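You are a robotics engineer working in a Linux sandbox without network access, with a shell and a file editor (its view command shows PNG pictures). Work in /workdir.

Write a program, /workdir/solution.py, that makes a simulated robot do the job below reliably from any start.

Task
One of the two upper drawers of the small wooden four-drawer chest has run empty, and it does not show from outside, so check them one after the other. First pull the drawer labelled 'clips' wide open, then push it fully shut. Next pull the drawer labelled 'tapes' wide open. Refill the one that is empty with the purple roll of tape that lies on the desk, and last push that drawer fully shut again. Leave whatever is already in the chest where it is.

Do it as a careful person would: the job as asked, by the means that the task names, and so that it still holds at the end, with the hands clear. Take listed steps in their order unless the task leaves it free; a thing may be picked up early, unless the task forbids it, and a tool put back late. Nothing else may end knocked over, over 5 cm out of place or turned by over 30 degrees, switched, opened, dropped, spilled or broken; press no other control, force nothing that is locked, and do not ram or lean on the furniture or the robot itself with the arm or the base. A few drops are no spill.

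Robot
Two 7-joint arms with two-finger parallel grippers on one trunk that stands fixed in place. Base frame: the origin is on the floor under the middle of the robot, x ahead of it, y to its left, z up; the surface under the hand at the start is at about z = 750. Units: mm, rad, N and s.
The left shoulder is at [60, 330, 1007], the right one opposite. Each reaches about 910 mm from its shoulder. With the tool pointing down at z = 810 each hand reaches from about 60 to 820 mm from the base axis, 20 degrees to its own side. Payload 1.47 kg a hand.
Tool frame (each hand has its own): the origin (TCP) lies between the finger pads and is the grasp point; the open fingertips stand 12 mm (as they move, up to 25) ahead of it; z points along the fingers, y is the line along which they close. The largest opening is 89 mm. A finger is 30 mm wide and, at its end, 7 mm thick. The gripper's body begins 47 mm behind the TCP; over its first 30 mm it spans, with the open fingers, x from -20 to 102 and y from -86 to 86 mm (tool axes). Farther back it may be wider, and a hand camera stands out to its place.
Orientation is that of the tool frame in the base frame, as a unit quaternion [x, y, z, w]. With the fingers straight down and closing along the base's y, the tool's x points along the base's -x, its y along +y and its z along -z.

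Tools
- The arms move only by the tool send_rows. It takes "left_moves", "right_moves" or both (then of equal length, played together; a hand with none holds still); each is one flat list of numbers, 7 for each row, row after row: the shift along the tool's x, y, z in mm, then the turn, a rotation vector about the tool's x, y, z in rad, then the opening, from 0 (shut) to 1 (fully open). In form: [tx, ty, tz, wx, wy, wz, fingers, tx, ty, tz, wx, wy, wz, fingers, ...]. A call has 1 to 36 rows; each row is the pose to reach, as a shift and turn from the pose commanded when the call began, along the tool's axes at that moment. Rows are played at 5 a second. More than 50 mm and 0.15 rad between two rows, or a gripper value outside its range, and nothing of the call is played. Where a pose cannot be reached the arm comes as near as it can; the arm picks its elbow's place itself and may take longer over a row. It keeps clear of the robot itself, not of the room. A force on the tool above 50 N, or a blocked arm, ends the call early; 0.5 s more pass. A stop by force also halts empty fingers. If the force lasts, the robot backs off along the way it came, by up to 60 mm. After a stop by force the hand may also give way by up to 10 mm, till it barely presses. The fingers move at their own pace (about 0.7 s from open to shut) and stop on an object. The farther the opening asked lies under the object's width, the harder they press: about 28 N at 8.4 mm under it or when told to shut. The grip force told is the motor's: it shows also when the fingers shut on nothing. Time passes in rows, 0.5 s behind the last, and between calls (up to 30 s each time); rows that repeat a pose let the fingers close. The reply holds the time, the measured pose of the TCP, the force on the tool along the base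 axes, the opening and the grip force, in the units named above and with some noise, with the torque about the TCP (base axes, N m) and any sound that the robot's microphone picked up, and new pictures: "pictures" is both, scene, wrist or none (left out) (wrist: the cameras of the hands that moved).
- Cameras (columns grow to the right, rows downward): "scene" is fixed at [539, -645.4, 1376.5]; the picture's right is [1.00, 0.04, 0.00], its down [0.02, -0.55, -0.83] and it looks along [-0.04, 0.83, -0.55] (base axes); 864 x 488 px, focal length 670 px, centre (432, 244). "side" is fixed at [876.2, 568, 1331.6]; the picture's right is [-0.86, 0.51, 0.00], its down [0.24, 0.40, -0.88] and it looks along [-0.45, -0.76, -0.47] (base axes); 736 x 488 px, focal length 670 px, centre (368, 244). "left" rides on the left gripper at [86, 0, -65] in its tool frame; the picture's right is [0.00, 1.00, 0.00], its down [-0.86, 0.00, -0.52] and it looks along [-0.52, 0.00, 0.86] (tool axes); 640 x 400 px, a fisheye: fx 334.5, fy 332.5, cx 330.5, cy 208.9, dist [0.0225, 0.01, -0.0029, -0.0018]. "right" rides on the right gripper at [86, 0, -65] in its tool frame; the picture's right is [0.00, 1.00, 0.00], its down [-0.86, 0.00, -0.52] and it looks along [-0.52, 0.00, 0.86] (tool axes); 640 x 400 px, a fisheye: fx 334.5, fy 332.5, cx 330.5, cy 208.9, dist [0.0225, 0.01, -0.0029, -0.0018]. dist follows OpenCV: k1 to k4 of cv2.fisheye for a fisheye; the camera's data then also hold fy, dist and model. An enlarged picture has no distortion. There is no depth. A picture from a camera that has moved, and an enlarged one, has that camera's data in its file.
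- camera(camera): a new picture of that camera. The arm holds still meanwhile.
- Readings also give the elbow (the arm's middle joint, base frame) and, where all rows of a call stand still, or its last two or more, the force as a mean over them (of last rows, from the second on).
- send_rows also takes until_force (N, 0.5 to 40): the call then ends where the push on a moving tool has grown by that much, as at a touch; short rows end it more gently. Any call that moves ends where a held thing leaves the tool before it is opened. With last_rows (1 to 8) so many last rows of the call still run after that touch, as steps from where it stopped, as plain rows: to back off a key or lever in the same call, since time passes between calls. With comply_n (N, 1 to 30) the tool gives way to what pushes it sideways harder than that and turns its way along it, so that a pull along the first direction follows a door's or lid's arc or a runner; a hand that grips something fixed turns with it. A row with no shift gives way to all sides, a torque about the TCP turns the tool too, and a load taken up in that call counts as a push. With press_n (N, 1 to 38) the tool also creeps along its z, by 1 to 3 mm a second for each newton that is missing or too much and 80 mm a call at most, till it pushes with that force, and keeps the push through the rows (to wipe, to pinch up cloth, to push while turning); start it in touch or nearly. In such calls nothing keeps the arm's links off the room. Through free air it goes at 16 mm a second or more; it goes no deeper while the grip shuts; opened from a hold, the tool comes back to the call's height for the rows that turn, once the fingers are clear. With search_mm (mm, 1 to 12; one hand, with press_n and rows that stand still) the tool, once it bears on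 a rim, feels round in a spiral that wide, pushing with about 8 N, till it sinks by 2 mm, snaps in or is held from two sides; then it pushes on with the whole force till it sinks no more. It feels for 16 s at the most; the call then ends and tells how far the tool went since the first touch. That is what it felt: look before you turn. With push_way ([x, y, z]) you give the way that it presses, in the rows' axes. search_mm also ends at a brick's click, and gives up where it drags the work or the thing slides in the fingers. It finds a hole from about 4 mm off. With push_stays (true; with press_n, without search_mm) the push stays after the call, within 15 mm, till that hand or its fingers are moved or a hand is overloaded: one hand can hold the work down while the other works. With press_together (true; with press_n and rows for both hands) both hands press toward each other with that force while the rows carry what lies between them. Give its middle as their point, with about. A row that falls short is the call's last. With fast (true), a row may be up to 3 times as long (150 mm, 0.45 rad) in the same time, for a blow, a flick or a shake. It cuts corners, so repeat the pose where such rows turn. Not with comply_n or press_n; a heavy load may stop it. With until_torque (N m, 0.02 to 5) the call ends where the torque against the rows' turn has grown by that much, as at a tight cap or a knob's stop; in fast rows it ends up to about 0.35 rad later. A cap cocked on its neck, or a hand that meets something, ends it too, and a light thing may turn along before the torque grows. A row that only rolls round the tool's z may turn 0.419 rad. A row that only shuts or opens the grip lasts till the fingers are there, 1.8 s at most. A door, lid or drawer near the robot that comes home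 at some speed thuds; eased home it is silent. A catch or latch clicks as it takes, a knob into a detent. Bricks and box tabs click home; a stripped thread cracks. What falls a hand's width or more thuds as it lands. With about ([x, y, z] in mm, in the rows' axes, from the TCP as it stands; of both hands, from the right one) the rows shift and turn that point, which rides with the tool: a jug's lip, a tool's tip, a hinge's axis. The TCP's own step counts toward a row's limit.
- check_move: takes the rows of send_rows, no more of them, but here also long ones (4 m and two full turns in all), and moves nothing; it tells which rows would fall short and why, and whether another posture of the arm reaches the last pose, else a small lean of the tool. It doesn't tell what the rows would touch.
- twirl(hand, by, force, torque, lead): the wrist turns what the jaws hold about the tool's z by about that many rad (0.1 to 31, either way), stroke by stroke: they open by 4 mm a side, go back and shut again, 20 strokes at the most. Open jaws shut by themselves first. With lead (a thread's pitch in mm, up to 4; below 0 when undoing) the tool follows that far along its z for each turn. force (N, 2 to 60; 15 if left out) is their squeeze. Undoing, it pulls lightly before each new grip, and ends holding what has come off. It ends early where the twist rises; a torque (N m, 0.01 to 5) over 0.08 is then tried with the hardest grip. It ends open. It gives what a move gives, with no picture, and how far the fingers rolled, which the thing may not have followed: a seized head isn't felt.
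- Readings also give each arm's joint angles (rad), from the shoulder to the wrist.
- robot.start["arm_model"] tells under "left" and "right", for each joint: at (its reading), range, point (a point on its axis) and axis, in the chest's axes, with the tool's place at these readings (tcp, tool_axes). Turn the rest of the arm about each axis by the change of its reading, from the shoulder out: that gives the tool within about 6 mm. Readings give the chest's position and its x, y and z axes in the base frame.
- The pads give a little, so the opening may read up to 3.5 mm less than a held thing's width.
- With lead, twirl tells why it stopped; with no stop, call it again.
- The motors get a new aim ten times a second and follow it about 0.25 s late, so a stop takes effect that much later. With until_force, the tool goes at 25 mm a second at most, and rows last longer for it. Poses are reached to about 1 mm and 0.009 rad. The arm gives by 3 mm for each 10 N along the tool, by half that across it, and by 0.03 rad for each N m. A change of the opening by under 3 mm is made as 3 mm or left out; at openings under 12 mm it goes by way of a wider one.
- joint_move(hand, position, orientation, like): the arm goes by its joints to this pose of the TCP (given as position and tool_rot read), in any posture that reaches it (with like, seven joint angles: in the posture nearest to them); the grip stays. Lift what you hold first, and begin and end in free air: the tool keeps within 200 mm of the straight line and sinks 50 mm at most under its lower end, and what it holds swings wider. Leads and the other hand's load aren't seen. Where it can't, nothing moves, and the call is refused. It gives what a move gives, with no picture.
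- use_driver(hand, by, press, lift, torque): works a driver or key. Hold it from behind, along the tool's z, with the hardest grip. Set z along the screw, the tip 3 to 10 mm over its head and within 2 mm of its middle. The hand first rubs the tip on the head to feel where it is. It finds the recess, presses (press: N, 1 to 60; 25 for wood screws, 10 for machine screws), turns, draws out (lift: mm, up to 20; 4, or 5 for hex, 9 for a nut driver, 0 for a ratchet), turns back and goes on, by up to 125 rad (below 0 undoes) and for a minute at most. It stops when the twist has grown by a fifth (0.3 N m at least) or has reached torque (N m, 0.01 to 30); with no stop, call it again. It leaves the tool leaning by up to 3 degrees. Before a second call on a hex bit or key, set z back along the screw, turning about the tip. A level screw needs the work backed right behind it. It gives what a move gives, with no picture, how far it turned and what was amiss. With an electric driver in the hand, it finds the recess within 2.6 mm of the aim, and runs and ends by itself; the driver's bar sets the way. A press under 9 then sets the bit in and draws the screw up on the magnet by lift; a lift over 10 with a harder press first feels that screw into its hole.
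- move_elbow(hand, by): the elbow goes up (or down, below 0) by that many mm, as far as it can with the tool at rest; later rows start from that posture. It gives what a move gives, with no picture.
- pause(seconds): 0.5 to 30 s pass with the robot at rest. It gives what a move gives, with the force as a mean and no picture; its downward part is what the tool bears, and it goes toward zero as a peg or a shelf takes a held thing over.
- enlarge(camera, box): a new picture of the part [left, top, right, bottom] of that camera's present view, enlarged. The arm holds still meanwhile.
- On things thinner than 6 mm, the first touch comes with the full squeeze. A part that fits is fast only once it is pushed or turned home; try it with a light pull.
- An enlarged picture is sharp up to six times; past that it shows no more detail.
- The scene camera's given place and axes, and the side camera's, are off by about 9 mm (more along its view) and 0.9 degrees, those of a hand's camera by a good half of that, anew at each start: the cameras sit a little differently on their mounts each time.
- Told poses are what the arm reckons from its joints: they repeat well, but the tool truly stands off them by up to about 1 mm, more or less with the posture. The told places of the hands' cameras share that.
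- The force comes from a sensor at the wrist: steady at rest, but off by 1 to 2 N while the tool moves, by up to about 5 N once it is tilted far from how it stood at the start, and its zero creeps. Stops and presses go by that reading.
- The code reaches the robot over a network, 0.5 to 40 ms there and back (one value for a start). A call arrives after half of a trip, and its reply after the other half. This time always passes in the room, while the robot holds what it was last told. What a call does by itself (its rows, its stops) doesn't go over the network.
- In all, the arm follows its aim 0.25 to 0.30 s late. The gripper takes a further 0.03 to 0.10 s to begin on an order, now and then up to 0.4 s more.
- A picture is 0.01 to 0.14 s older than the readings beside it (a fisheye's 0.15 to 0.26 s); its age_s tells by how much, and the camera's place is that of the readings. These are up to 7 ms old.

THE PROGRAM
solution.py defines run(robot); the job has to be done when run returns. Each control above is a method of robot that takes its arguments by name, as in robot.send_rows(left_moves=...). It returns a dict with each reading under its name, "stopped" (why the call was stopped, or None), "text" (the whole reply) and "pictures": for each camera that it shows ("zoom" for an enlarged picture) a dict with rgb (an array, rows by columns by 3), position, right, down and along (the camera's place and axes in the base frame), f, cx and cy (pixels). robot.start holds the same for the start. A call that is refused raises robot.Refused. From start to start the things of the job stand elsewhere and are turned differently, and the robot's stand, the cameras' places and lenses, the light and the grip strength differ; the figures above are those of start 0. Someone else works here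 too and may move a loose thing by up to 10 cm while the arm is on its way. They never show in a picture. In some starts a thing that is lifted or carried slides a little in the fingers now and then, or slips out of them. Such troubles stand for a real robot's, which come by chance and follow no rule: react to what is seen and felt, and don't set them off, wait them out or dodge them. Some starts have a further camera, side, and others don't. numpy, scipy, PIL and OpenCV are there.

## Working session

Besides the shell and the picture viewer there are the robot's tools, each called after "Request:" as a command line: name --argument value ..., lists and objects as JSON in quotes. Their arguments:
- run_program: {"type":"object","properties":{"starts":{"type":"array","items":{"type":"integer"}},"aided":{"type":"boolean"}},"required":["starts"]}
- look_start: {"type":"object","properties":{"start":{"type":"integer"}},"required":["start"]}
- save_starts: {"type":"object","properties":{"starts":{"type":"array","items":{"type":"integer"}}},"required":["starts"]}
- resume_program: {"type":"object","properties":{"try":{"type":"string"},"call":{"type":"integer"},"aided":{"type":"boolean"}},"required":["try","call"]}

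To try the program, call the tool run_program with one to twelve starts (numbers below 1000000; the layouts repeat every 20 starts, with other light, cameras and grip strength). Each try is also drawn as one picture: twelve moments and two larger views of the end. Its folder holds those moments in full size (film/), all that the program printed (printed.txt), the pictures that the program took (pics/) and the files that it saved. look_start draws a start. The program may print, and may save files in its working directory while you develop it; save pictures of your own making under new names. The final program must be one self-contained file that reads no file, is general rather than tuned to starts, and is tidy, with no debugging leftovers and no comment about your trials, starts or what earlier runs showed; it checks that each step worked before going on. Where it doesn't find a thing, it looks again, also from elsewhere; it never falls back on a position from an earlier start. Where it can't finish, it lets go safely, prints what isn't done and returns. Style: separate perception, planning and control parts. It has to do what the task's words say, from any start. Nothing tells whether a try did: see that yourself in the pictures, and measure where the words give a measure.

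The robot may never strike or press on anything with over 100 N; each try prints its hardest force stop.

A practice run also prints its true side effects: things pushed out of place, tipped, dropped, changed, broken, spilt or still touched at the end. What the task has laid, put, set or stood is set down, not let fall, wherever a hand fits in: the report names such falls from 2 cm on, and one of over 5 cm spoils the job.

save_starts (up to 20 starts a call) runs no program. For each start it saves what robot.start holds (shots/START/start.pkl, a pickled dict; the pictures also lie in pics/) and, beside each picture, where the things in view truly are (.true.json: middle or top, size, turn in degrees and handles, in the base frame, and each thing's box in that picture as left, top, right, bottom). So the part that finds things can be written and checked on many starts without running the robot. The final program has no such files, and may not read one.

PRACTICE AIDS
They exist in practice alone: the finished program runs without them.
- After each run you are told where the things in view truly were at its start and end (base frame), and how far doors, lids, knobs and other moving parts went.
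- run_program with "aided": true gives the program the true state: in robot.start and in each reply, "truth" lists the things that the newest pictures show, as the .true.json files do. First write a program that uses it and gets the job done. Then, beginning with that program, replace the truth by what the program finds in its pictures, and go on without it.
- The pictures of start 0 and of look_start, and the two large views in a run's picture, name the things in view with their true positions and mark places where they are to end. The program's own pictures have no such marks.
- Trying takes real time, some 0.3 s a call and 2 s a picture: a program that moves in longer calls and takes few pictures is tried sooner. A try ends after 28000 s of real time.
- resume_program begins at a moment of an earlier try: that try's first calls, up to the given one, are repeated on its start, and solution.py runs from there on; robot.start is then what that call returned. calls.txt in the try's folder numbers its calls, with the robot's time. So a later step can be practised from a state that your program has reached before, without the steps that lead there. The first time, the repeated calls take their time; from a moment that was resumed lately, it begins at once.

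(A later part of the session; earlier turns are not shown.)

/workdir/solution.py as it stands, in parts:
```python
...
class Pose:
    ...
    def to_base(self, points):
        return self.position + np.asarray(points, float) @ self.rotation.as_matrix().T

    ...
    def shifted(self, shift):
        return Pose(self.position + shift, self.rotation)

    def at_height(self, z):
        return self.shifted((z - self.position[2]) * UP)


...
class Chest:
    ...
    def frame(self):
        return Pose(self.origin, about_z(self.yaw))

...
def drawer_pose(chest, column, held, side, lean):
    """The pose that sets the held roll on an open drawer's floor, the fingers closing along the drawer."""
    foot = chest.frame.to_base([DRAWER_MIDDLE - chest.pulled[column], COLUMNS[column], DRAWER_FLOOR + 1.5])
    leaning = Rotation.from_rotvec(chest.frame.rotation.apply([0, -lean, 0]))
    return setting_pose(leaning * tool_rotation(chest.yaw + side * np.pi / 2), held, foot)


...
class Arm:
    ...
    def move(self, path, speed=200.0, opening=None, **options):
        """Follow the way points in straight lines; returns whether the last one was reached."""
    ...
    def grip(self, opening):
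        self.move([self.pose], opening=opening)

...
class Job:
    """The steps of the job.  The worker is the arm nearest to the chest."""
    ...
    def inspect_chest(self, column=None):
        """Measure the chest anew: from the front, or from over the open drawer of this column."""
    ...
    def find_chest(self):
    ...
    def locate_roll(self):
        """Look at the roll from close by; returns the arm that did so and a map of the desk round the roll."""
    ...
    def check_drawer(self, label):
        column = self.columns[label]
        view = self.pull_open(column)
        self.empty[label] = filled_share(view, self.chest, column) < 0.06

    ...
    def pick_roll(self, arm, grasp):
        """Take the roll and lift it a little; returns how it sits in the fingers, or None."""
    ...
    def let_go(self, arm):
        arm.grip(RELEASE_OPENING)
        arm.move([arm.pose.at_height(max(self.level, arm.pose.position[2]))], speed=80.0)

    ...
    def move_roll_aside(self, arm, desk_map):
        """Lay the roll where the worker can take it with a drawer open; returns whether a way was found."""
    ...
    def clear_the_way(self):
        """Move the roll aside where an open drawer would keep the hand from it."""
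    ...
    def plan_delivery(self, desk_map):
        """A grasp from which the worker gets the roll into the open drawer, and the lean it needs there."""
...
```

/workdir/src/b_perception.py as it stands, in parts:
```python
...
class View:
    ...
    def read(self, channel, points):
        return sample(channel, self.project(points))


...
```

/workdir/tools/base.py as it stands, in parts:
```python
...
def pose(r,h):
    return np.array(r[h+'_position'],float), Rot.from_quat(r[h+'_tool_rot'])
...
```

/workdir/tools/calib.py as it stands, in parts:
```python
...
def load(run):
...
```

Request:
run_program --starts '[12,9,1,2,4,5,6,8]' --aided true

```text
start 12: the program ran to its end; ended at 168 s after 125 calls; force stops 0; side effects: none; picture: runs/010_start12/film.png
truly, at the start (base frame, mm): 'clips' drawer middle [701.0, -140.0, 817.0], slid to 0.0 (shut 0.0, open 90.0); 'tapes' drawer middle [701.0, -71.0, 817.0], slid to 0.0 (shut 0.0, open 90.0); plum washi tape middle [430.0, 303.0, 758.0], turned -115.0 degrees; 'tapes' drawer top [709.0, -71.0, 805.0], turned -90.0 degrees
truly, at the end (base frame, mm): 'clips' drawer middle [705.0, -140.0, 817.0], slid to 0.1 (shut 0.0, open 90.0); 'tapes' drawer middle [705.0, -71.0, 817.0], slid to 0.0 (shut 0.0, open 90.0); plum washi tape middle [699.0, -71.0, 813.0], turned -146.0 degrees; 'tapes' drawer top [712.0, -71.0, 805.0], turned -90.0 degrees; rose pen cap middle [302.0, 740.0, 756.0], turned -90.0 degrees; rose brush pen middle [378.0, 740.0, 755.0], turned -90.0 degrees
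truly, parts that move: 'clips' drawer slides from 0 (shut) to 90 (open) mm: 0 at the start, 0 to 90 on the way, 0.1 at the end; 'tapes' drawer slides from 0 (shut) to 90 (open) mm: 0 at the start, 0 to 90 on the way, 0 at the end; 'spare' drawer slides from 0 (shut) to 90 (open) mm: 0 at the start, 0 to 0 on the way, 0 at the end; label printer's power key slides from 0 (shut) to 2 (open) mm: -0 at the start, -0 to -0 on the way, -0 at the end; 'erasers' drawer slides from 0 (shut) to 90 (open) mm: 0 at the start, 0 to 0 on the way, 0 at the end; print key slides from 0 (shut) to 2 (open) mm: -0 at the start, -0 to -0 on the way, -0 at the end; cassette flap turns from 0 (shut) to 110 (open) degrees: -0 at the start, -0 to -0 on the way, -0 at the end; binder clip lever turns from 0 (shut) to 67 (open) degrees: 32.9 at the start, -0 to 32.9 on the way, 32.9 at the end
Done.

start 9: the program ran to its end; ended at 157 s after 127 calls; force stops 0; side effects: none; picture: runs/010_start9/film.png
truly, at the start (base frame, mm): 'clips' drawer middle [701.0, -140.0, 817.0], slid to 0.0 (shut 0.0, open 90.0); 'tapes' drawer middle [701.0, -71.0, 817.0], slid to 0.0 (shut 0.0, open 90.0); plum washi tape middle [448.0, 284.0, 758.0], turned 52.0 degrees; 'tapes' drawer top [709.0, -71.0, 805.0], turned -90.0 degrees; eraser middle [500.0, -250.0, 756.0], turned -90.0 degrees; misspelt label middle [645.0, -290.0, 750.0], turned -66.0 degrees; small drawer chest middle [711.0, -105.0, 799.0], turned -90.0 degrees; 'spare' drawer middle [701.0, -140.0, 770.0], slid to 0.0 (shut 0.0, open 90.0); label printer's power key middle [716.0, -284.0, 788.0], slid to -0.0 (shut 0.0, open 2.0); 'erasers' drawer middle [701.0, -71.0, 770.0], slid to 0.0 (shut 0.0, open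 90.0); print key middle [716.0, -332.0, 788.0], slid to -0.0 (shut 0.0, open 2.0); label printer middle [760.0, -310.0, 768.0], turned -90.0 degrees
truly, at the end (base frame, mm): 'clips' drawer middle [704.0, -139.0, 817.0], slid to 0.0 (shut 0.0, open 90.0); 'tapes' drawer middle [704.0, -70.0, 817.0], slid to -0.0 (shut 0.0, open 90.0); plum washi tape middle [699.0, -70.0, 813.0], turned 19.0 degrees; 'tapes' drawer top [712.0, -70.0, 805.0], turned -90.0 degrees; rose pen cap middle [302.0, 740.0, 756.0], turned -90.0 degrees; rose brush pen middle [378.0, 740.0, 755.0], turned -90.0 degrees
truly, parts that move: 'clips' drawer slides from 0 (shut) to 90 (open) mm: 0 at the start, 0 to 90 on the way, 0 at the end; 'tapes' drawer slides from 0 (shut) to 90 (open) mm: 0 at the start, 0 to 90 on the way, -0 at the end; 'spare' drawer slides from 0 (shut) to 90 (open) mm: 0 at the start, 0 to 0 on the way, 0 at the end; label printer's power key slides from 0 (shut) to 2 (open) mm: -0 at the start, -0 to -0 on the way, -0 at the end; 'erasers' drawer slides from 0 (shut) to 90 (open) mm: 0 at the start, 0 to 0 on the way, 0 at the end; print key slides from 0 (shut) to 2 (open) mm: -0 at the start, -0 to -0 on the way, -0 at the end; cassette flap turns from 0 (shut) to 110 (open) degrees: -0 at the start, -0 to -0 on the way, -0 at the end; planner cover turns from 0 (shut) to 180 (open) degrees: 177.9 at the start, 177.9 to 177.9 on the way, 177.9 at the end
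Done.

start 1: the program ran to its end; ended at 101 s after 73 calls; force stops 0; side effects: none; picture: runs/010_start1/film.png
truly, at the start (base frame, mm): 'clips' drawer middle [751.0, -140.0, 817.0], slid to 0.0 (shut 0.0, open 90.0); 'tapes' drawer middle [751.0, -71.0, 817.0], slid to 0.0 (shut 0.0, open 90.0); plum washi tape middle [464.0, 154.0, 758.0], turned 170.0 degrees; 'tapes' drawer top [759.0, -71.0, 805.0], turned -90.0 degrees; eraser middle [550.0, -250.0, 756.0], turned -90.0 degrees
truly, at the end (base frame, mm): 'clips' drawer middle [757.0, -141.0, 817.0], slid to 0.0 (shut 0.0, open 90.0); 'tapes' drawer middle [756.0, -72.0, 817.0], slid to -0.0 (shut 0.0, open 90.0); plum washi tape middle [753.0, -73.0, 813.0], turned 135.0 degrees; 'tapes' drawer top [764.0, -71.0, 805.0], turned -89.0 degrees; rose pen cap middle [352.0, 740.0, 756.0], turned -90.0 degrees; rose brush pen middle [428.0, 740.0, 755.0], turned -90.0 degrees
truly, parts that move: 'clips' drawer slides from 0 (shut) to 90 (open) mm: 0 at the start, 0 to 90 on the way, 0 at the end; 'tapes' drawer slides from 0 (shut) to 90 (open) mm: 0 at the start, 0 to 89.8 on the way, -0 at the end; 'spare' drawer slides from 0 (shut) to 90 (open) mm: 0 at the start, 0 to 0 on the way, 0 at the end; label printer's power key slides from 0 (shut) to 2 (open) mm: -0 at the start, -0 to -0 on the way, -0 at the end; 'erasers' drawer slides from 0 (shut) to 90 (open) mm: 0 at the start, 0 to 0 on the way, 0 at the end; print key slides from 0 (shut) to 2 (open) mm: -0 at the start, -0 to -0 on the way, -0 at the end; cassette flap turns from 0 (shut) to 110 (open) degrees: -0 at the start, -0 to -0 on the way, -0 at the end; binder clip lever turns from 0 (shut) to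 67 (open) degrees: -0 at the start, -0 to -0 on the way, -0 at the end
Done.

start 2: the program ran to its end; ended at 100 s after 73 calls; force stops 0; side effects: none; picture: runs/010_start2/film.png
truly, at the start (base frame, mm): 'clips' drawer middle [701.0, -140.0, 817.0], slid to 0.0 (shut 0.0, open 90.0); 'tapes' drawer middle [701.0, -71.0, 817.0], slid to 0.0 (shut 0.0, open 90.0); plum washi tape middle [381.0, 113.0, 758.0], turned -97.0 degrees; eraser middle [500.0, -250.0, 756.0], turned -90.0 degrees
truly, at the end (base frame, mm): 'clips' drawer middle [706.0, -140.0, 817.0], slid to 0.0 (shut 0.0, open 90.0); 'tapes' drawer middle [705.0, -71.0, 817.0], slid to 0.0 (shut 0.0, open 90.0); plum washi tape middle [700.0, -72.0, 813.0], turned -122.0 degrees; rose pen cap middle [302.0, 740.0, 756.0], turned -90.0 degrees; rose brush pen middle [378.0, 740.0, 755.0], turned -90.0 degrees
truly, parts that move: 'clips' drawer slides from 0 (shut) to 90 (open) mm: 0 at the start, 0 to 90 on the way, 0 at the end; 'tapes' drawer slides from 0 (shut) to 90 (open) mm: 0 at the start, 0 to 90 on the way, 0 at the end; 'spare' drawer slides from 0 (shut) to 90 (open) mm: 0 at the start, 0 to 0.1 on the way, 0.1 at the end; label printer's power key slides from 0 (shut) to 2 (open) mm: -0 at the start, -0 to -0 on the way, -0 at the end; 'erasers' drawer slides from 0 (shut) to 90 (open) mm: 0 at the start, 0 to 0 on the way, 0 at the end; print key slides from 0 (shut) to 2 (open) mm: -0 at the start, -0 to -0 on the way, -0 at the end; cassette flap turns from 0 (shut) to 110 (open) degrees: -0 at the start, -0 to -0 on the way, -0 at the end; binder clip lever turns from 0 (shut) to 67 (open) degrees: -0 at the start, -0 to -0 on the way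, -0 at the end
Done.

start 4: the program ran to its end; ended at 165 s after 140 calls; force stops 0; side effects: none; picture: runs/010_start4/film.png
truly, at the start (base frame, mm): 'clips' drawer middle [751.0, -139.0, 817.0], slid to 0.0 (shut 0.0, open 90.0); 'tapes' drawer middle [751.0, -70.0, 817.0], slid to 0.0 (shut 0.0, open 90.0); plum washi tape middle [538.0, 185.0, 758.0], turned 161.0 degrees; eraser middle [550.0, -250.0, 756.0], turned -90.0 degrees
truly, at the end (base frame, mm): 'clips' drawer middle [753.0, -140.0, 817.0], slid to 0.1 (shut 0.0, open 90.0); 'tapes' drawer middle [752.0, -71.0, 817.0], slid to -0.0 (shut 0.0, open 90.0); plum washi tape middle [745.0, -72.0, 813.0], turned 100.0 degrees; rose pen cap middle [352.0, 740.0, 756.0], turned -90.0 degrees; rose brush pen middle [428.0, 740.0, 755.0], turned -90.0 degrees
truly, parts that move: 'clips' drawer slides from 0 (shut) to 90 (open) mm: 0 at the start, 0 to 90 on the way, 0.1 at the end; 'tapes' drawer slides from 0 (shut) to 90 (open) mm: 0 at the start, 0 to 90 on the way, -0 at the end; 'spare' drawer slides from 0 (shut) to 90 (open) mm: 0 at the start, 0 to 0 on the way, 0 at the end; label printer's power key slides from 0 (shut) to 2 (open) mm: -0 at the start, -0 to -0 on the way, -0 at the end; 'erasers' drawer slides from 0 (shut) to 90 (open) mm: 0 at the start, 0 to 0 on the way, 0 at the end; print key slides from 0 (shut) to 2 (open) mm: -0 at the start, -0 to -0 on the way, -0 at the end; cassette flap turns from 0 (shut) to 110 (open) degrees: -0 at the start, -0 to -0 on the way, -0 at the end; planner cover turns from 0 (shut) to 180 (open) degrees: 177.9 at the start, 177.9 to 177.9 on the way, 177.9 at the end
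Done.

start 5: the program ran to its end; ended at 95 s after 73 calls; force stops 0; side effects: none; picture: runs/010_start5/film.png
truly, at the start (base frame, mm): 'clips' drawer middle [701.0, -90.0, 817.0], slid to 0.0 (shut 0.0, open 90.0); 'tapes' drawer middle [701.0, -21.0, 817.0], slid to 0.0 (shut 0.0, open 90.0); plum washi tape middle [510.0, 186.0, 758.0], turned 96.0 degrees; eraser middle [500.0, -200.0, 756.0], turned -90.0 degrees
truly, at the end (base frame, mm): 'clips' drawer middle [703.0, -90.0, 817.0], slid to 0.0 (shut 0.0, open 90.0); 'tapes' drawer middle [703.0, -21.0, 817.0], slid to -0.0 (shut 0.0, open 90.0); plum washi tape middle [699.0, -22.0, 813.0], turned 61.0 degrees; rose pen cap middle [302.0, 790.0, 756.0], turned -90.0 degrees; rose brush pen middle [378.0, 790.0, 755.0], turned -90.0 degrees
truly, parts that move: 'clips' drawer slides from 0 (shut) to 90 (open) mm: 0 at the start, 0 to 90 on the way, 0 at the end; 'tapes' drawer slides from 0 (shut) to 90 (open) mm: 0 at the start, 0 to 90 on the way, -0 at the end; 'spare' drawer slides from 0 (shut) to 90 (open) mm: 0 at the start, 0 to 0 on the way, 0 at the end; label printer's power key slides from 0 (shut) to 2 (open) mm: -0 at the start, -0 to -0 on the way, -0 at the end; 'erasers' drawer slides from 0 (shut) to 90 (open) mm: 0 at the start, 0 to 0 on the way, 0 at the end; print key slides from 0 (shut) to 2 (open) mm: -0 at the start, -0 to -0 on the way, -0 at the end; cassette flap turns from 0 (shut) to 110 (open) degrees: -0 at the start, -0 to -0 on the way, -0 at the end; binder clip lever turns from 0 (shut) to 67 (open) degrees: -0 at the start, -0 to -0 on the way, -0 at the end
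Done.

start 6: the program ran to its end; ended at 100 s after 73 calls; force stops 0; side effects: none; picture: runs/010_start6/film.png
truly, at the start (base frame, mm): 'clips' drawer middle [751.0, -90.0, 817.0], slid to 0.0 (shut 0.0, open 90.0); 'tapes' drawer middle [751.0, -21.0, 817.0], slid to 0.0 (shut 0.0, open 90.0); plum washi tape middle [430.0, 217.0, 758.0], turned 63.0 degrees; eraser middle [550.0, -200.0, 756.0], turned -90.0 degrees
truly, at the end (base frame, mm): 'clips' drawer middle [757.0, -90.0, 817.0], slid to 0.0 (shut 0.0, open 90.0); 'tapes' drawer middle [757.0, -21.0, 817.0], slid to -0.0 (shut 0.0, open 90.0); plum washi tape middle [753.0, -20.0, 813.0], turned 36.0 degrees; rose pen cap middle [352.0, 790.0, 756.0], turned -90.0 degrees; rose brush pen middle [428.0, 790.0, 755.0], turned -90.0 degrees
truly, parts that move: 'clips' drawer slides from 0 (shut) to 90 (open) mm: 0 at the start, 0 to 90 on the way, 0 at the end; 'tapes' drawer slides from 0 (shut) to 90 (open) mm: 0 at the start, 0 to 90 on the way, -0 at the end; 'spare' drawer slides from 0 (shut) to 90 (open) mm: 0 at the start, 0 to 0 on the way, 0 at the end; label printer's power key slides from 0 (shut) to 2 (open) mm: -0 at the start, -0 to -0 on the way, -0 at the end; 'erasers' drawer slides from 0 (shut) to 90 (open) mm: 0 at the start, 0 to 0 on the way, 0 at the end; print key slides from 0 (shut) to 2 (open) mm: -0 at the start, -0 to -0 on the way, -0 at the end; cassette flap turns from 0 (shut) to 110 (open) degrees: -0 at the start, -0 to -0 on the way, -0 at the end; binder clip lever turns from 0 (shut) to 67 (open) degrees: -0 at the start, -0 to -0 on the way, -0 at the end
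Done.

start 8: the program ran to its end; ended at 102 s after 73 calls; force stops 0; side effects: none; picture: runs/010_start8/film.png
truly, at the start (base frame, mm): 'clips' drawer middle [701.0, -139.0, 817.0], slid to 0.0 (shut 0.0, open 90.0); 'tapes' drawer middle [701.0, -70.0, 817.0], slid to 0.0 (shut 0.0, open 90.0); plum washi tape middle [350.0, 265.0, 758.0], turned 54.0 degrees; 'tapes' drawer top [709.0, -70.0, 805.0], turned -90.0 degrees; eraser middle [500.0, -250.0, 756.0], turned -90.0 degrees
truly, at the end (base frame, mm): 'clips' drawer middle [707.0, -139.0, 817.0], slid to 0.0 (shut 0.0, open 90.0); 'tapes' drawer middle [707.0, -70.0, 817.0], slid to -0.0 (shut 0.0, open 90.0); plum washi tape middle [703.0, -71.0, 813.0], turned -40.0 degrees; 'tapes' drawer top [715.0, -70.0, 805.0], turned -90.0 degrees; rose pen cap middle [302.0, 740.0, 756.0], turned -90.0 degrees; rose brush pen middle [378.0, 740.0, 755.0], turned -90.0 degrees
truly, parts that move: 'clips' drawer slides from 0 (shut) to 90 (open) mm: 0 at the start, 0 to 90 on the way, 0 at the end; 'tapes' drawer slides from 0 (shut) to 90 (open) mm: 0 at the start, 0 to 90 on the way, -0 at the end; 'spare' drawer slides from 0 (shut) to 90 (open) mm: 0 at the start, 0 to 0 on the way, 0 at the end; label printer's power key slides from 0 (shut) to 2 (open) mm: -0 at the start, -0 to -0 on the way, -0 at the end; 'erasers' drawer slides from 0 (shut) to 90 (open) mm: 0 at the start, 0 to 0 on the way, 0 at the end; print key slides from 0 (shut) to 2 (open) mm: -0 at the start, -0 to -0 on the way, -0 at the end; cassette flap turns from 0 (shut) to 110 (open) degrees: -0 at the start, -0 to -0 on the way, -0 at the end; binder clip lever turns from 0 (shut) to 67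 (open) degrees: -0 at the start, -0 to -0 on the way, -0 at the end
Done.
```

```bash
cd /workdir; cat > tools/ev.py <<'E'
import sys,re
for run in sys.argv[1:]:
    out=[]
    for l in open(run+'/trace.txt').read().split('\n'):
        if l.startswith('> '):
            n=l[2:]
            if n not in('check_drawer','read_labels','let_go','see_held','find_chest','plan_delivery','roll_lies_in'): out.append({'inspect_chest':'i','pull_open':'PULL','push_shut':'PUSH','locate_roll':'loc','pick_roll':'pick','move_roll_aside':'aside','clear_the_way':'clr','set_on_desk':'desk'}.get(n,n))
        elif l.startswith('  = refine'):
            s=float(l.split()[-1])
            if s<0.75: out.append(f'[{l.split()[1][7:]} {s}]')
        elif 'stopped' in l: out.append('{'+l.split()[0]+' '+l[l.index('stopped')+8:].split('): ')[-1][:38]+'}')
        if 'heard' in l: out.append('<'+l.split()[0]+' '+l[l.index('heard')+7:][:20]+'>')
        if ' check ' in l: out.append('x')
        if 'Traceback' in l: out.append('CRASH')
    print(run[5:],' '.join(out))
E
python3 tools/ev.py runs/010_*; sed -n '/clear_the_way/,/check_drawer/p' runs/010_start4/trace.txt | grep -v calibr | cut -c1-230 | sed "s/(\"'clips[^)]*), (\"'tapes[^)]*),//"
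```

```text
010_start1 i clr PULL i PUSH i PULL i refill loc deliver pick i PUSH i withdraw
010_start12 i clr loc aside pick desk {#24 the held thing left the tool; the comm} i PULL i PUSH <#48 thud> i PULL i refill loc aside pick [roll 0.03] loc deliver pick [chest 0.74] i PUSH <#118 thud> i withdraw
010_start2 i clr PULL i PUSH i PULL i refill loc deliver pick i PUSH <#66 thud> i withdraw
010_start4 i clr loc aside pick desk [roll 0.65] i PULL i PUSH <#45 thud> i PULL i refill loc deliver pick {#76 the held thing left the tool; the comm} i loc aside pick desk loc deliver pick i PUSH i withdraw
010_start5 i clr PULL i PUSH <#22 thud> i PULL i refill loc deliver pick i PUSH <#66 thud> i withdraw
010_start6 i clr PULL i PUSH i PULL i refill loc deliver pick i PUSH <#66 thud> i withdraw
010_start8 i clr PULL i PUSH <#22 thud> i PULL i refill loc deliver pick i PUSH i withdraw
010_start9 i clr loc aside pick desk i PULL i PUSH i PULL i refill loc deliver pick {#82 the held thing left the tool; the comm} i loc deliver pick i PUSH i withdraw
> clear_the_way
  = search_roll Roll[538.  184.  757.7] tilt0 0.71
  = search_roll Roll[534.  178.  757.7] tilt0 0.56
  = search_roll Roll[538.  184.  757.7] tilt0 0.49
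  = search_roll Roll[544.  186.  757.7] tilt0 0.59
> locate_roll
    #9 t12.9 send r [510.9 168.1 887.9] w 88.8 F [ 0.2  0.5 -0.3] [ 0.9  0.8 -0.1  1.1  0.1  1.2 -2.9] 
    #11 camera right [ ('plum w', 0, [538.0, 185.0, 758.0]), ('small ', 0, [761.0, -105.0, 799.0])]
  = search_roll Roll[538.  184.  757.7] tilt0 0.75
  = refine_roll Roll[537.2 183.7 758.3] tilt6 0.88
  = locate_roll Arm DeskMap
> move_roll_aside
> pick_roll
    #14 t17.3 send r [537.1 183.3 888.6] w 66.0 F [-0.2  0.   0.4] [ 0.9  1.  -0.3  0.8  0.2  1.4 -1.4] 
    #15 t18.2 send r [537.6 183.6 808.7] w 66.0 F [ 0.1 -0.2  0.2] [ 1.   1.1 -0.3  0.9  0.3  1.2 -1.4] 
    #17 camera right [ ('plum w', 0, [538.0, 185.0, 758.0]), ('small ', 0, [761.0, -105.0, 799.0])]
  = refine_roll Roll[537.8 186.1 759.1] tilt6 0.88
    #18 t21.0 send r [538.1 185.9 778.9] w 66.0 F [ 0.3  0.4 -0.2] [ 1.   1.1 -0.3  0.9  0.3  1.2 -1.4] 
    #19 t22.5 send r [538.2 185.8 778.7] w 42.8 F [ 0.1  0.3 -0.2] [ 1.   1.1 -0.3  0.9  0.3  1.2 -1.4] 
    #20 t23.8 send r [537.9 185.8 813.4] w 42.8 F [ 0.2  0.2 -0.3] [ 1.   1.1 -0.3  0.9  0.3  1.2 -1.4] 
  = pick_roll Roll[ 0.  -0.  20.7] tilt0
> set_on_desk
    #21 t25.3 send r [476.7 104.  813.3] w 42.8 F [-0.1  0.3 -0.3] [ 1.1  0.6 -0.4  1.6  0.3  0.9 -1.5] 
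> see_held
    #23 camera right [ ('plum w', 0, [477.0, 103.0, 792.0]), ('small ', 0, [761.0, -105.0, 799.0])]
  = refine_roll Roll[477.2 104.6 793.3] tilt5 0.65
  = see_held Roll[ 0.5  0.6 19.8] tilt5 View
    #24 t28.3 send r [476.6 102.8 780.5] w 42.8 F [ 0.   0.3 -0.2] [ 1.1  0.7 -0.3  1.7  0.3  0.8 -1.5] 
> let_go
    #25 t29.2 send r [476.6 102.8 780.5] w 46.7 F [ 0.1  0.1 -0.3] [ 1.1  0.7 -0.3  1.7  0.3  0.8 -1.5] 
    #26 t31.3 send r [477.7 102.8 885.3] w 46.7 F [-0.2  0.3  0.2] [ 1.1  0.5 -0.4  1.6  0.2  1.1 -1.5] 
  = move_roll_aside True
> inspect_chest
    #28 t34.5 send r [ 650.3 -103.6  885.6] w 88.8 F [ 0.2 -0.1 -0.2] [ 0.7  0.4 -0.3  1.9 -0.   0.5 -2.7] 
    #30 camera right [ ('plum w', 0, [477.0, 102.0, 758.0]), ('small ', 0, [761.0, -105.0, 799.0])]
  = refine_chest Chest[ 699.4 -105.2  750.2] yaw-0.2 [0. 0.] 0.90
  = inspect_chest View
> check_drawer
```

```bash
cd /workdir; f(){ grep -v calibr $1 | sed "s/(\"'clips[^)]*), (\"'tapes[^)]*),//; s/\[[- 0-9.]*\] stopped/stopped/" | cut -c1-260; }; f runs/010_start4/trace.txt | grep -B3 -A22 '#76 ' | grep -v -e '^>' -e search_roll; echo; f runs/010_start9/trace.txt | grep -B3 -A9 '#82 '| grep -v '^>'; echo; f runs/010_start12/trace.txt | grep -B3 -A5 '#24 '| grep -v '^>'; grep -h -B1 thud runs/010_start5/trace.txt | cut -c1-200; python3 - <<'E'
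import pickle
L=pickle.load(open('runs/010_start4/log.pkl','rb'))
for e in L:
    if e[0]=='send_rows' and e[2]['stopped']: print(e[2]['stopped'],len(e[1]['right_moves'])//7)
E
```

```text
    #74 t88.6 send r [476.4 103.3 778.9] w 42.8 F [ 0.5  0.4 -0.1] [ 1.1  0.7 -0.4  1.6  0.4  0.9 -1.5] 
    #75 t89.7 send r [476.5 103.3 814.1] w 42.8 F [ 0.   0.3 -0.7] [ 1.1  0.7 -0.4  1.6  0.3  0.9 -1.5] 
  = pick_roll Roll[ 0.   0.  20.7] tilt0
    #76 t92.4 send r [602.  -17.7 885.8] w 0.0 F [ 0.1  0.5 -0.4] stopped in row 11 (right hand): the held thing left the tool; the commanded pose is now the measured one
    #77 t93.5 send r [602.1 -17.9 885.5] w 47.1 F [ 0.3  0.3 -0.2] [ 0.9  0.7 -0.5  1.4  0.3  1.1 -1.4] 
    #78 t94.3 send r [602.1 -17.9 885.6] w 47.1 F [ 0.2  0.6 -0.2] [ 0.9  0.7 -0.5  1.4  0.3  1.1 -1.4] 
    #80 t97.0 send r [666.2 -71.5 941.3] w 88.8 F [ 0.3  0.4 -0.5] [ 0.7  0.6 -0.3  1.4  0.1  1.  -2.8] 
    #82 camera right [ ('plum w', 0, [589.0, -9.0, 758.0]), ('small ', 0, [761.0, -106.0, 799.0])]
  = refine_chest Chest[ 700.1 -106.3  750.6] yaw-0.1 [ 0.  90.3] 0.96
  = inspect_chest View
  = refine_roll Roll[587.6  -8.8 760.3] tilt2 0.98
  = roll_lies_in False
  = deliver False
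    #84 t100.5 send r [448.6  87.4 888.9] w 88.8 F [ 0.9 -0.3 -0.4] [ 0.9  0.4 -0.1  1.7  0.1  1.  -2.9] 
    #86 camera right [ ('plum w', 0, [589.0, -9.0, 758.0]), ('small ', 0, [761.0, -106.0, 799.0])]
  = refine_roll Roll[585.3 -10.1 760.1] tilt4 0.98
    #88 t103.0 send r [557.2 -17.1 889.2] w 88.8 F [ 0.1  0.4 -0.3] [ 0.8  0.5 -0.2  1.6  0.1  1.  -2.9] 
    #90 camera right [ ('plum w', 0, [589.0, -9.0, 758.0]), ('small ', 0, [761.0, -106.0, 799.0])]
  = refine_roll Roll[587.7  -9.6 758.9] tilt6 0.94

    #80 t99.0 send r [385.6 186.1 778.1] w 42.8 F [-0.2  0.5  0. ] [ 1.2  0.7 -0.3  1.6  0.2  0.9 -1.2] 
    #81 t100.1 send r [386.1 185.9 813.4] w 42.8 F [-0.2  0.8 -0.4] [ 1.3  0.7 -0.3  1.6  0.2  0.9 -1.2] 
  = pick_roll Roll[ 0.   0.  20.7] tilt0
    #82 t102.7 send r [534.8  12.1 813.9] w 0.0 F [-0.3  0.9 -0.3] stopped in row 11 (right hand): the held thing left the tool; the commanded pose is now the measured one
    #83 t103.9 send r [535.3  11.9 814.2] w 47.2 F [-0.1  0.7 -0.2] [ 1.   0.6 -0.4  1.7  0.3  0.9 -1.3] 
    #84 t105.4 send r [535.   12.2 884.8] w 47.2 F [-0.4  0.8 -0.3] [ 1.   0.5 -0.4  1.7  0.2  1.  -1.2] 
    #86 t108.3 send r [617.9 -70.3 940.3] w 88.8 F [0.  0.4 0. ] [ 0.7  0.4 -0.3  1.7  0.   0.9 -2.7] 
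    #88 camera right [ ('plum w', 0, [505.0, 48.0, 758.0]), ('small ', 0, [712.0, -105.0, 799.0])]
  = refine_chest Chest[ 651.4 -105.2  749.7] yaw0.1 [ 0.  90.5] 0.86
  = inspect_chest View

    #23 t34.5 send l [428.2 302.4 813.6] w 42.5 F [ 0.2  0.2 -0.3] [ 0.5 -0.1 -0.4  2.6 -0.   0.6 -2.1] 
  = pick_roll Roll[ 0.  -0.  20.7] tilt0
    #24 t35.6 send l [407.1 236.9 813.7] w 0.0 F [0. 0. 0.] stopped in row 4 (left hand): the held thing left the tool; the commanded pose is now the measured one
    #25 t37.0 send l [407.  236.6 813.8] w 46.3 F [ 0.3 -0.1 -0.3] [ 0.6 -0.1 -0.3  2.6 -0.   0.6 -1.9] 
    #26 t38.6 send l [406.9 236.9 885.7] w 46.3 F [0.1 0.2 0.1] [ 0.6 -0.3 -0.3  2.6 -0.1  0.8 -1.8] 
  = move_roll_aside True
    #21 t30.8 send r [607.5 -89.9 825. ] w 0.0 F [-0.5  0.2  0.3] [ 0.7  0.4 -0.3  2.1 -0.3  0.3 -2.4] 
    #22 t33.1 send r [613.3 -90.5 825. ] w 0.0 F [-2.4  0.   0.2] [ 0.7  0.4 -0.2  2.1 -0.3  0.3 -2.4]  heard: thud
--
    #65 t83.5 send r [608.4 -22.  825.8] w 0.0 F [-0.3  0.  -0.1] [ 0.8  0.5 -0.2  1.9 -0.3  0.4 -2.3] 
    #66 t85.8 send r [613.8 -21.2 824.9] w 0.0 F [-2.   0.7 -0.1] [ 0.8  0.5 -0.2  1.9 -0.3  0.4 -2.3]  heard: thud
stopped in row 11 (right hand): the held thing left the tool; the commanded pose is now the measured one 14
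```

```bash
cd /workdir; cat > src/y_drop.py <<'E'


def run(robot):
    job = Job(robot)
    rng = np.random.default_rng(int(abs(sum(robot.start["right_joint angles"])) * 1000 + robot.start["pictures"]["right"]["f"] * 100))
    job.find_chest(); job.clear_the_way(); job.check_drawer("tapes"); job.target = 1
    dy = float(rng.uniform(12, 50))
    for _ in range(4):
        arm, desk_map = job.locate_roll()
        plan = job.plan_delivery(desk_map) if arm is job.worker else None
        if not plan:
            job.move_roll_aside(arm, desk_map); continue
        held = job.pick_roll(arm, plan[0])
        if held is None: continue
        goal = drawer_pose(job.chest, 1, held, arm.sign, 0.0).at_height(job.level)
        far = goal.shifted(np.array([-25, 75.0, 0]))
        arm.move([arm.pose.at_height(job.level), far], speed=200)
        if not arm.holds_roll: job.let_go(arm); continue
        arm.move([goal.shifted(np.array([-dy / 3, dy, 0]))])
        arm.grip(55.0); r = robot.pause(seconds=4)
        job.inspect_chest(1)
        r = robot.camera(camera="scene")
        print("DROP dy", round(dy), [(t["centre"], t["tilt"]) for t in r["truth"] if t["name"].startswith("plum")], job.chest.frame.to_base([-45, 34.3, 0]))
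        return
E
cat src/[a-e]_*.py src/y_drop.py src/z_dev.py > solution.py
```

```text
(no output)
```

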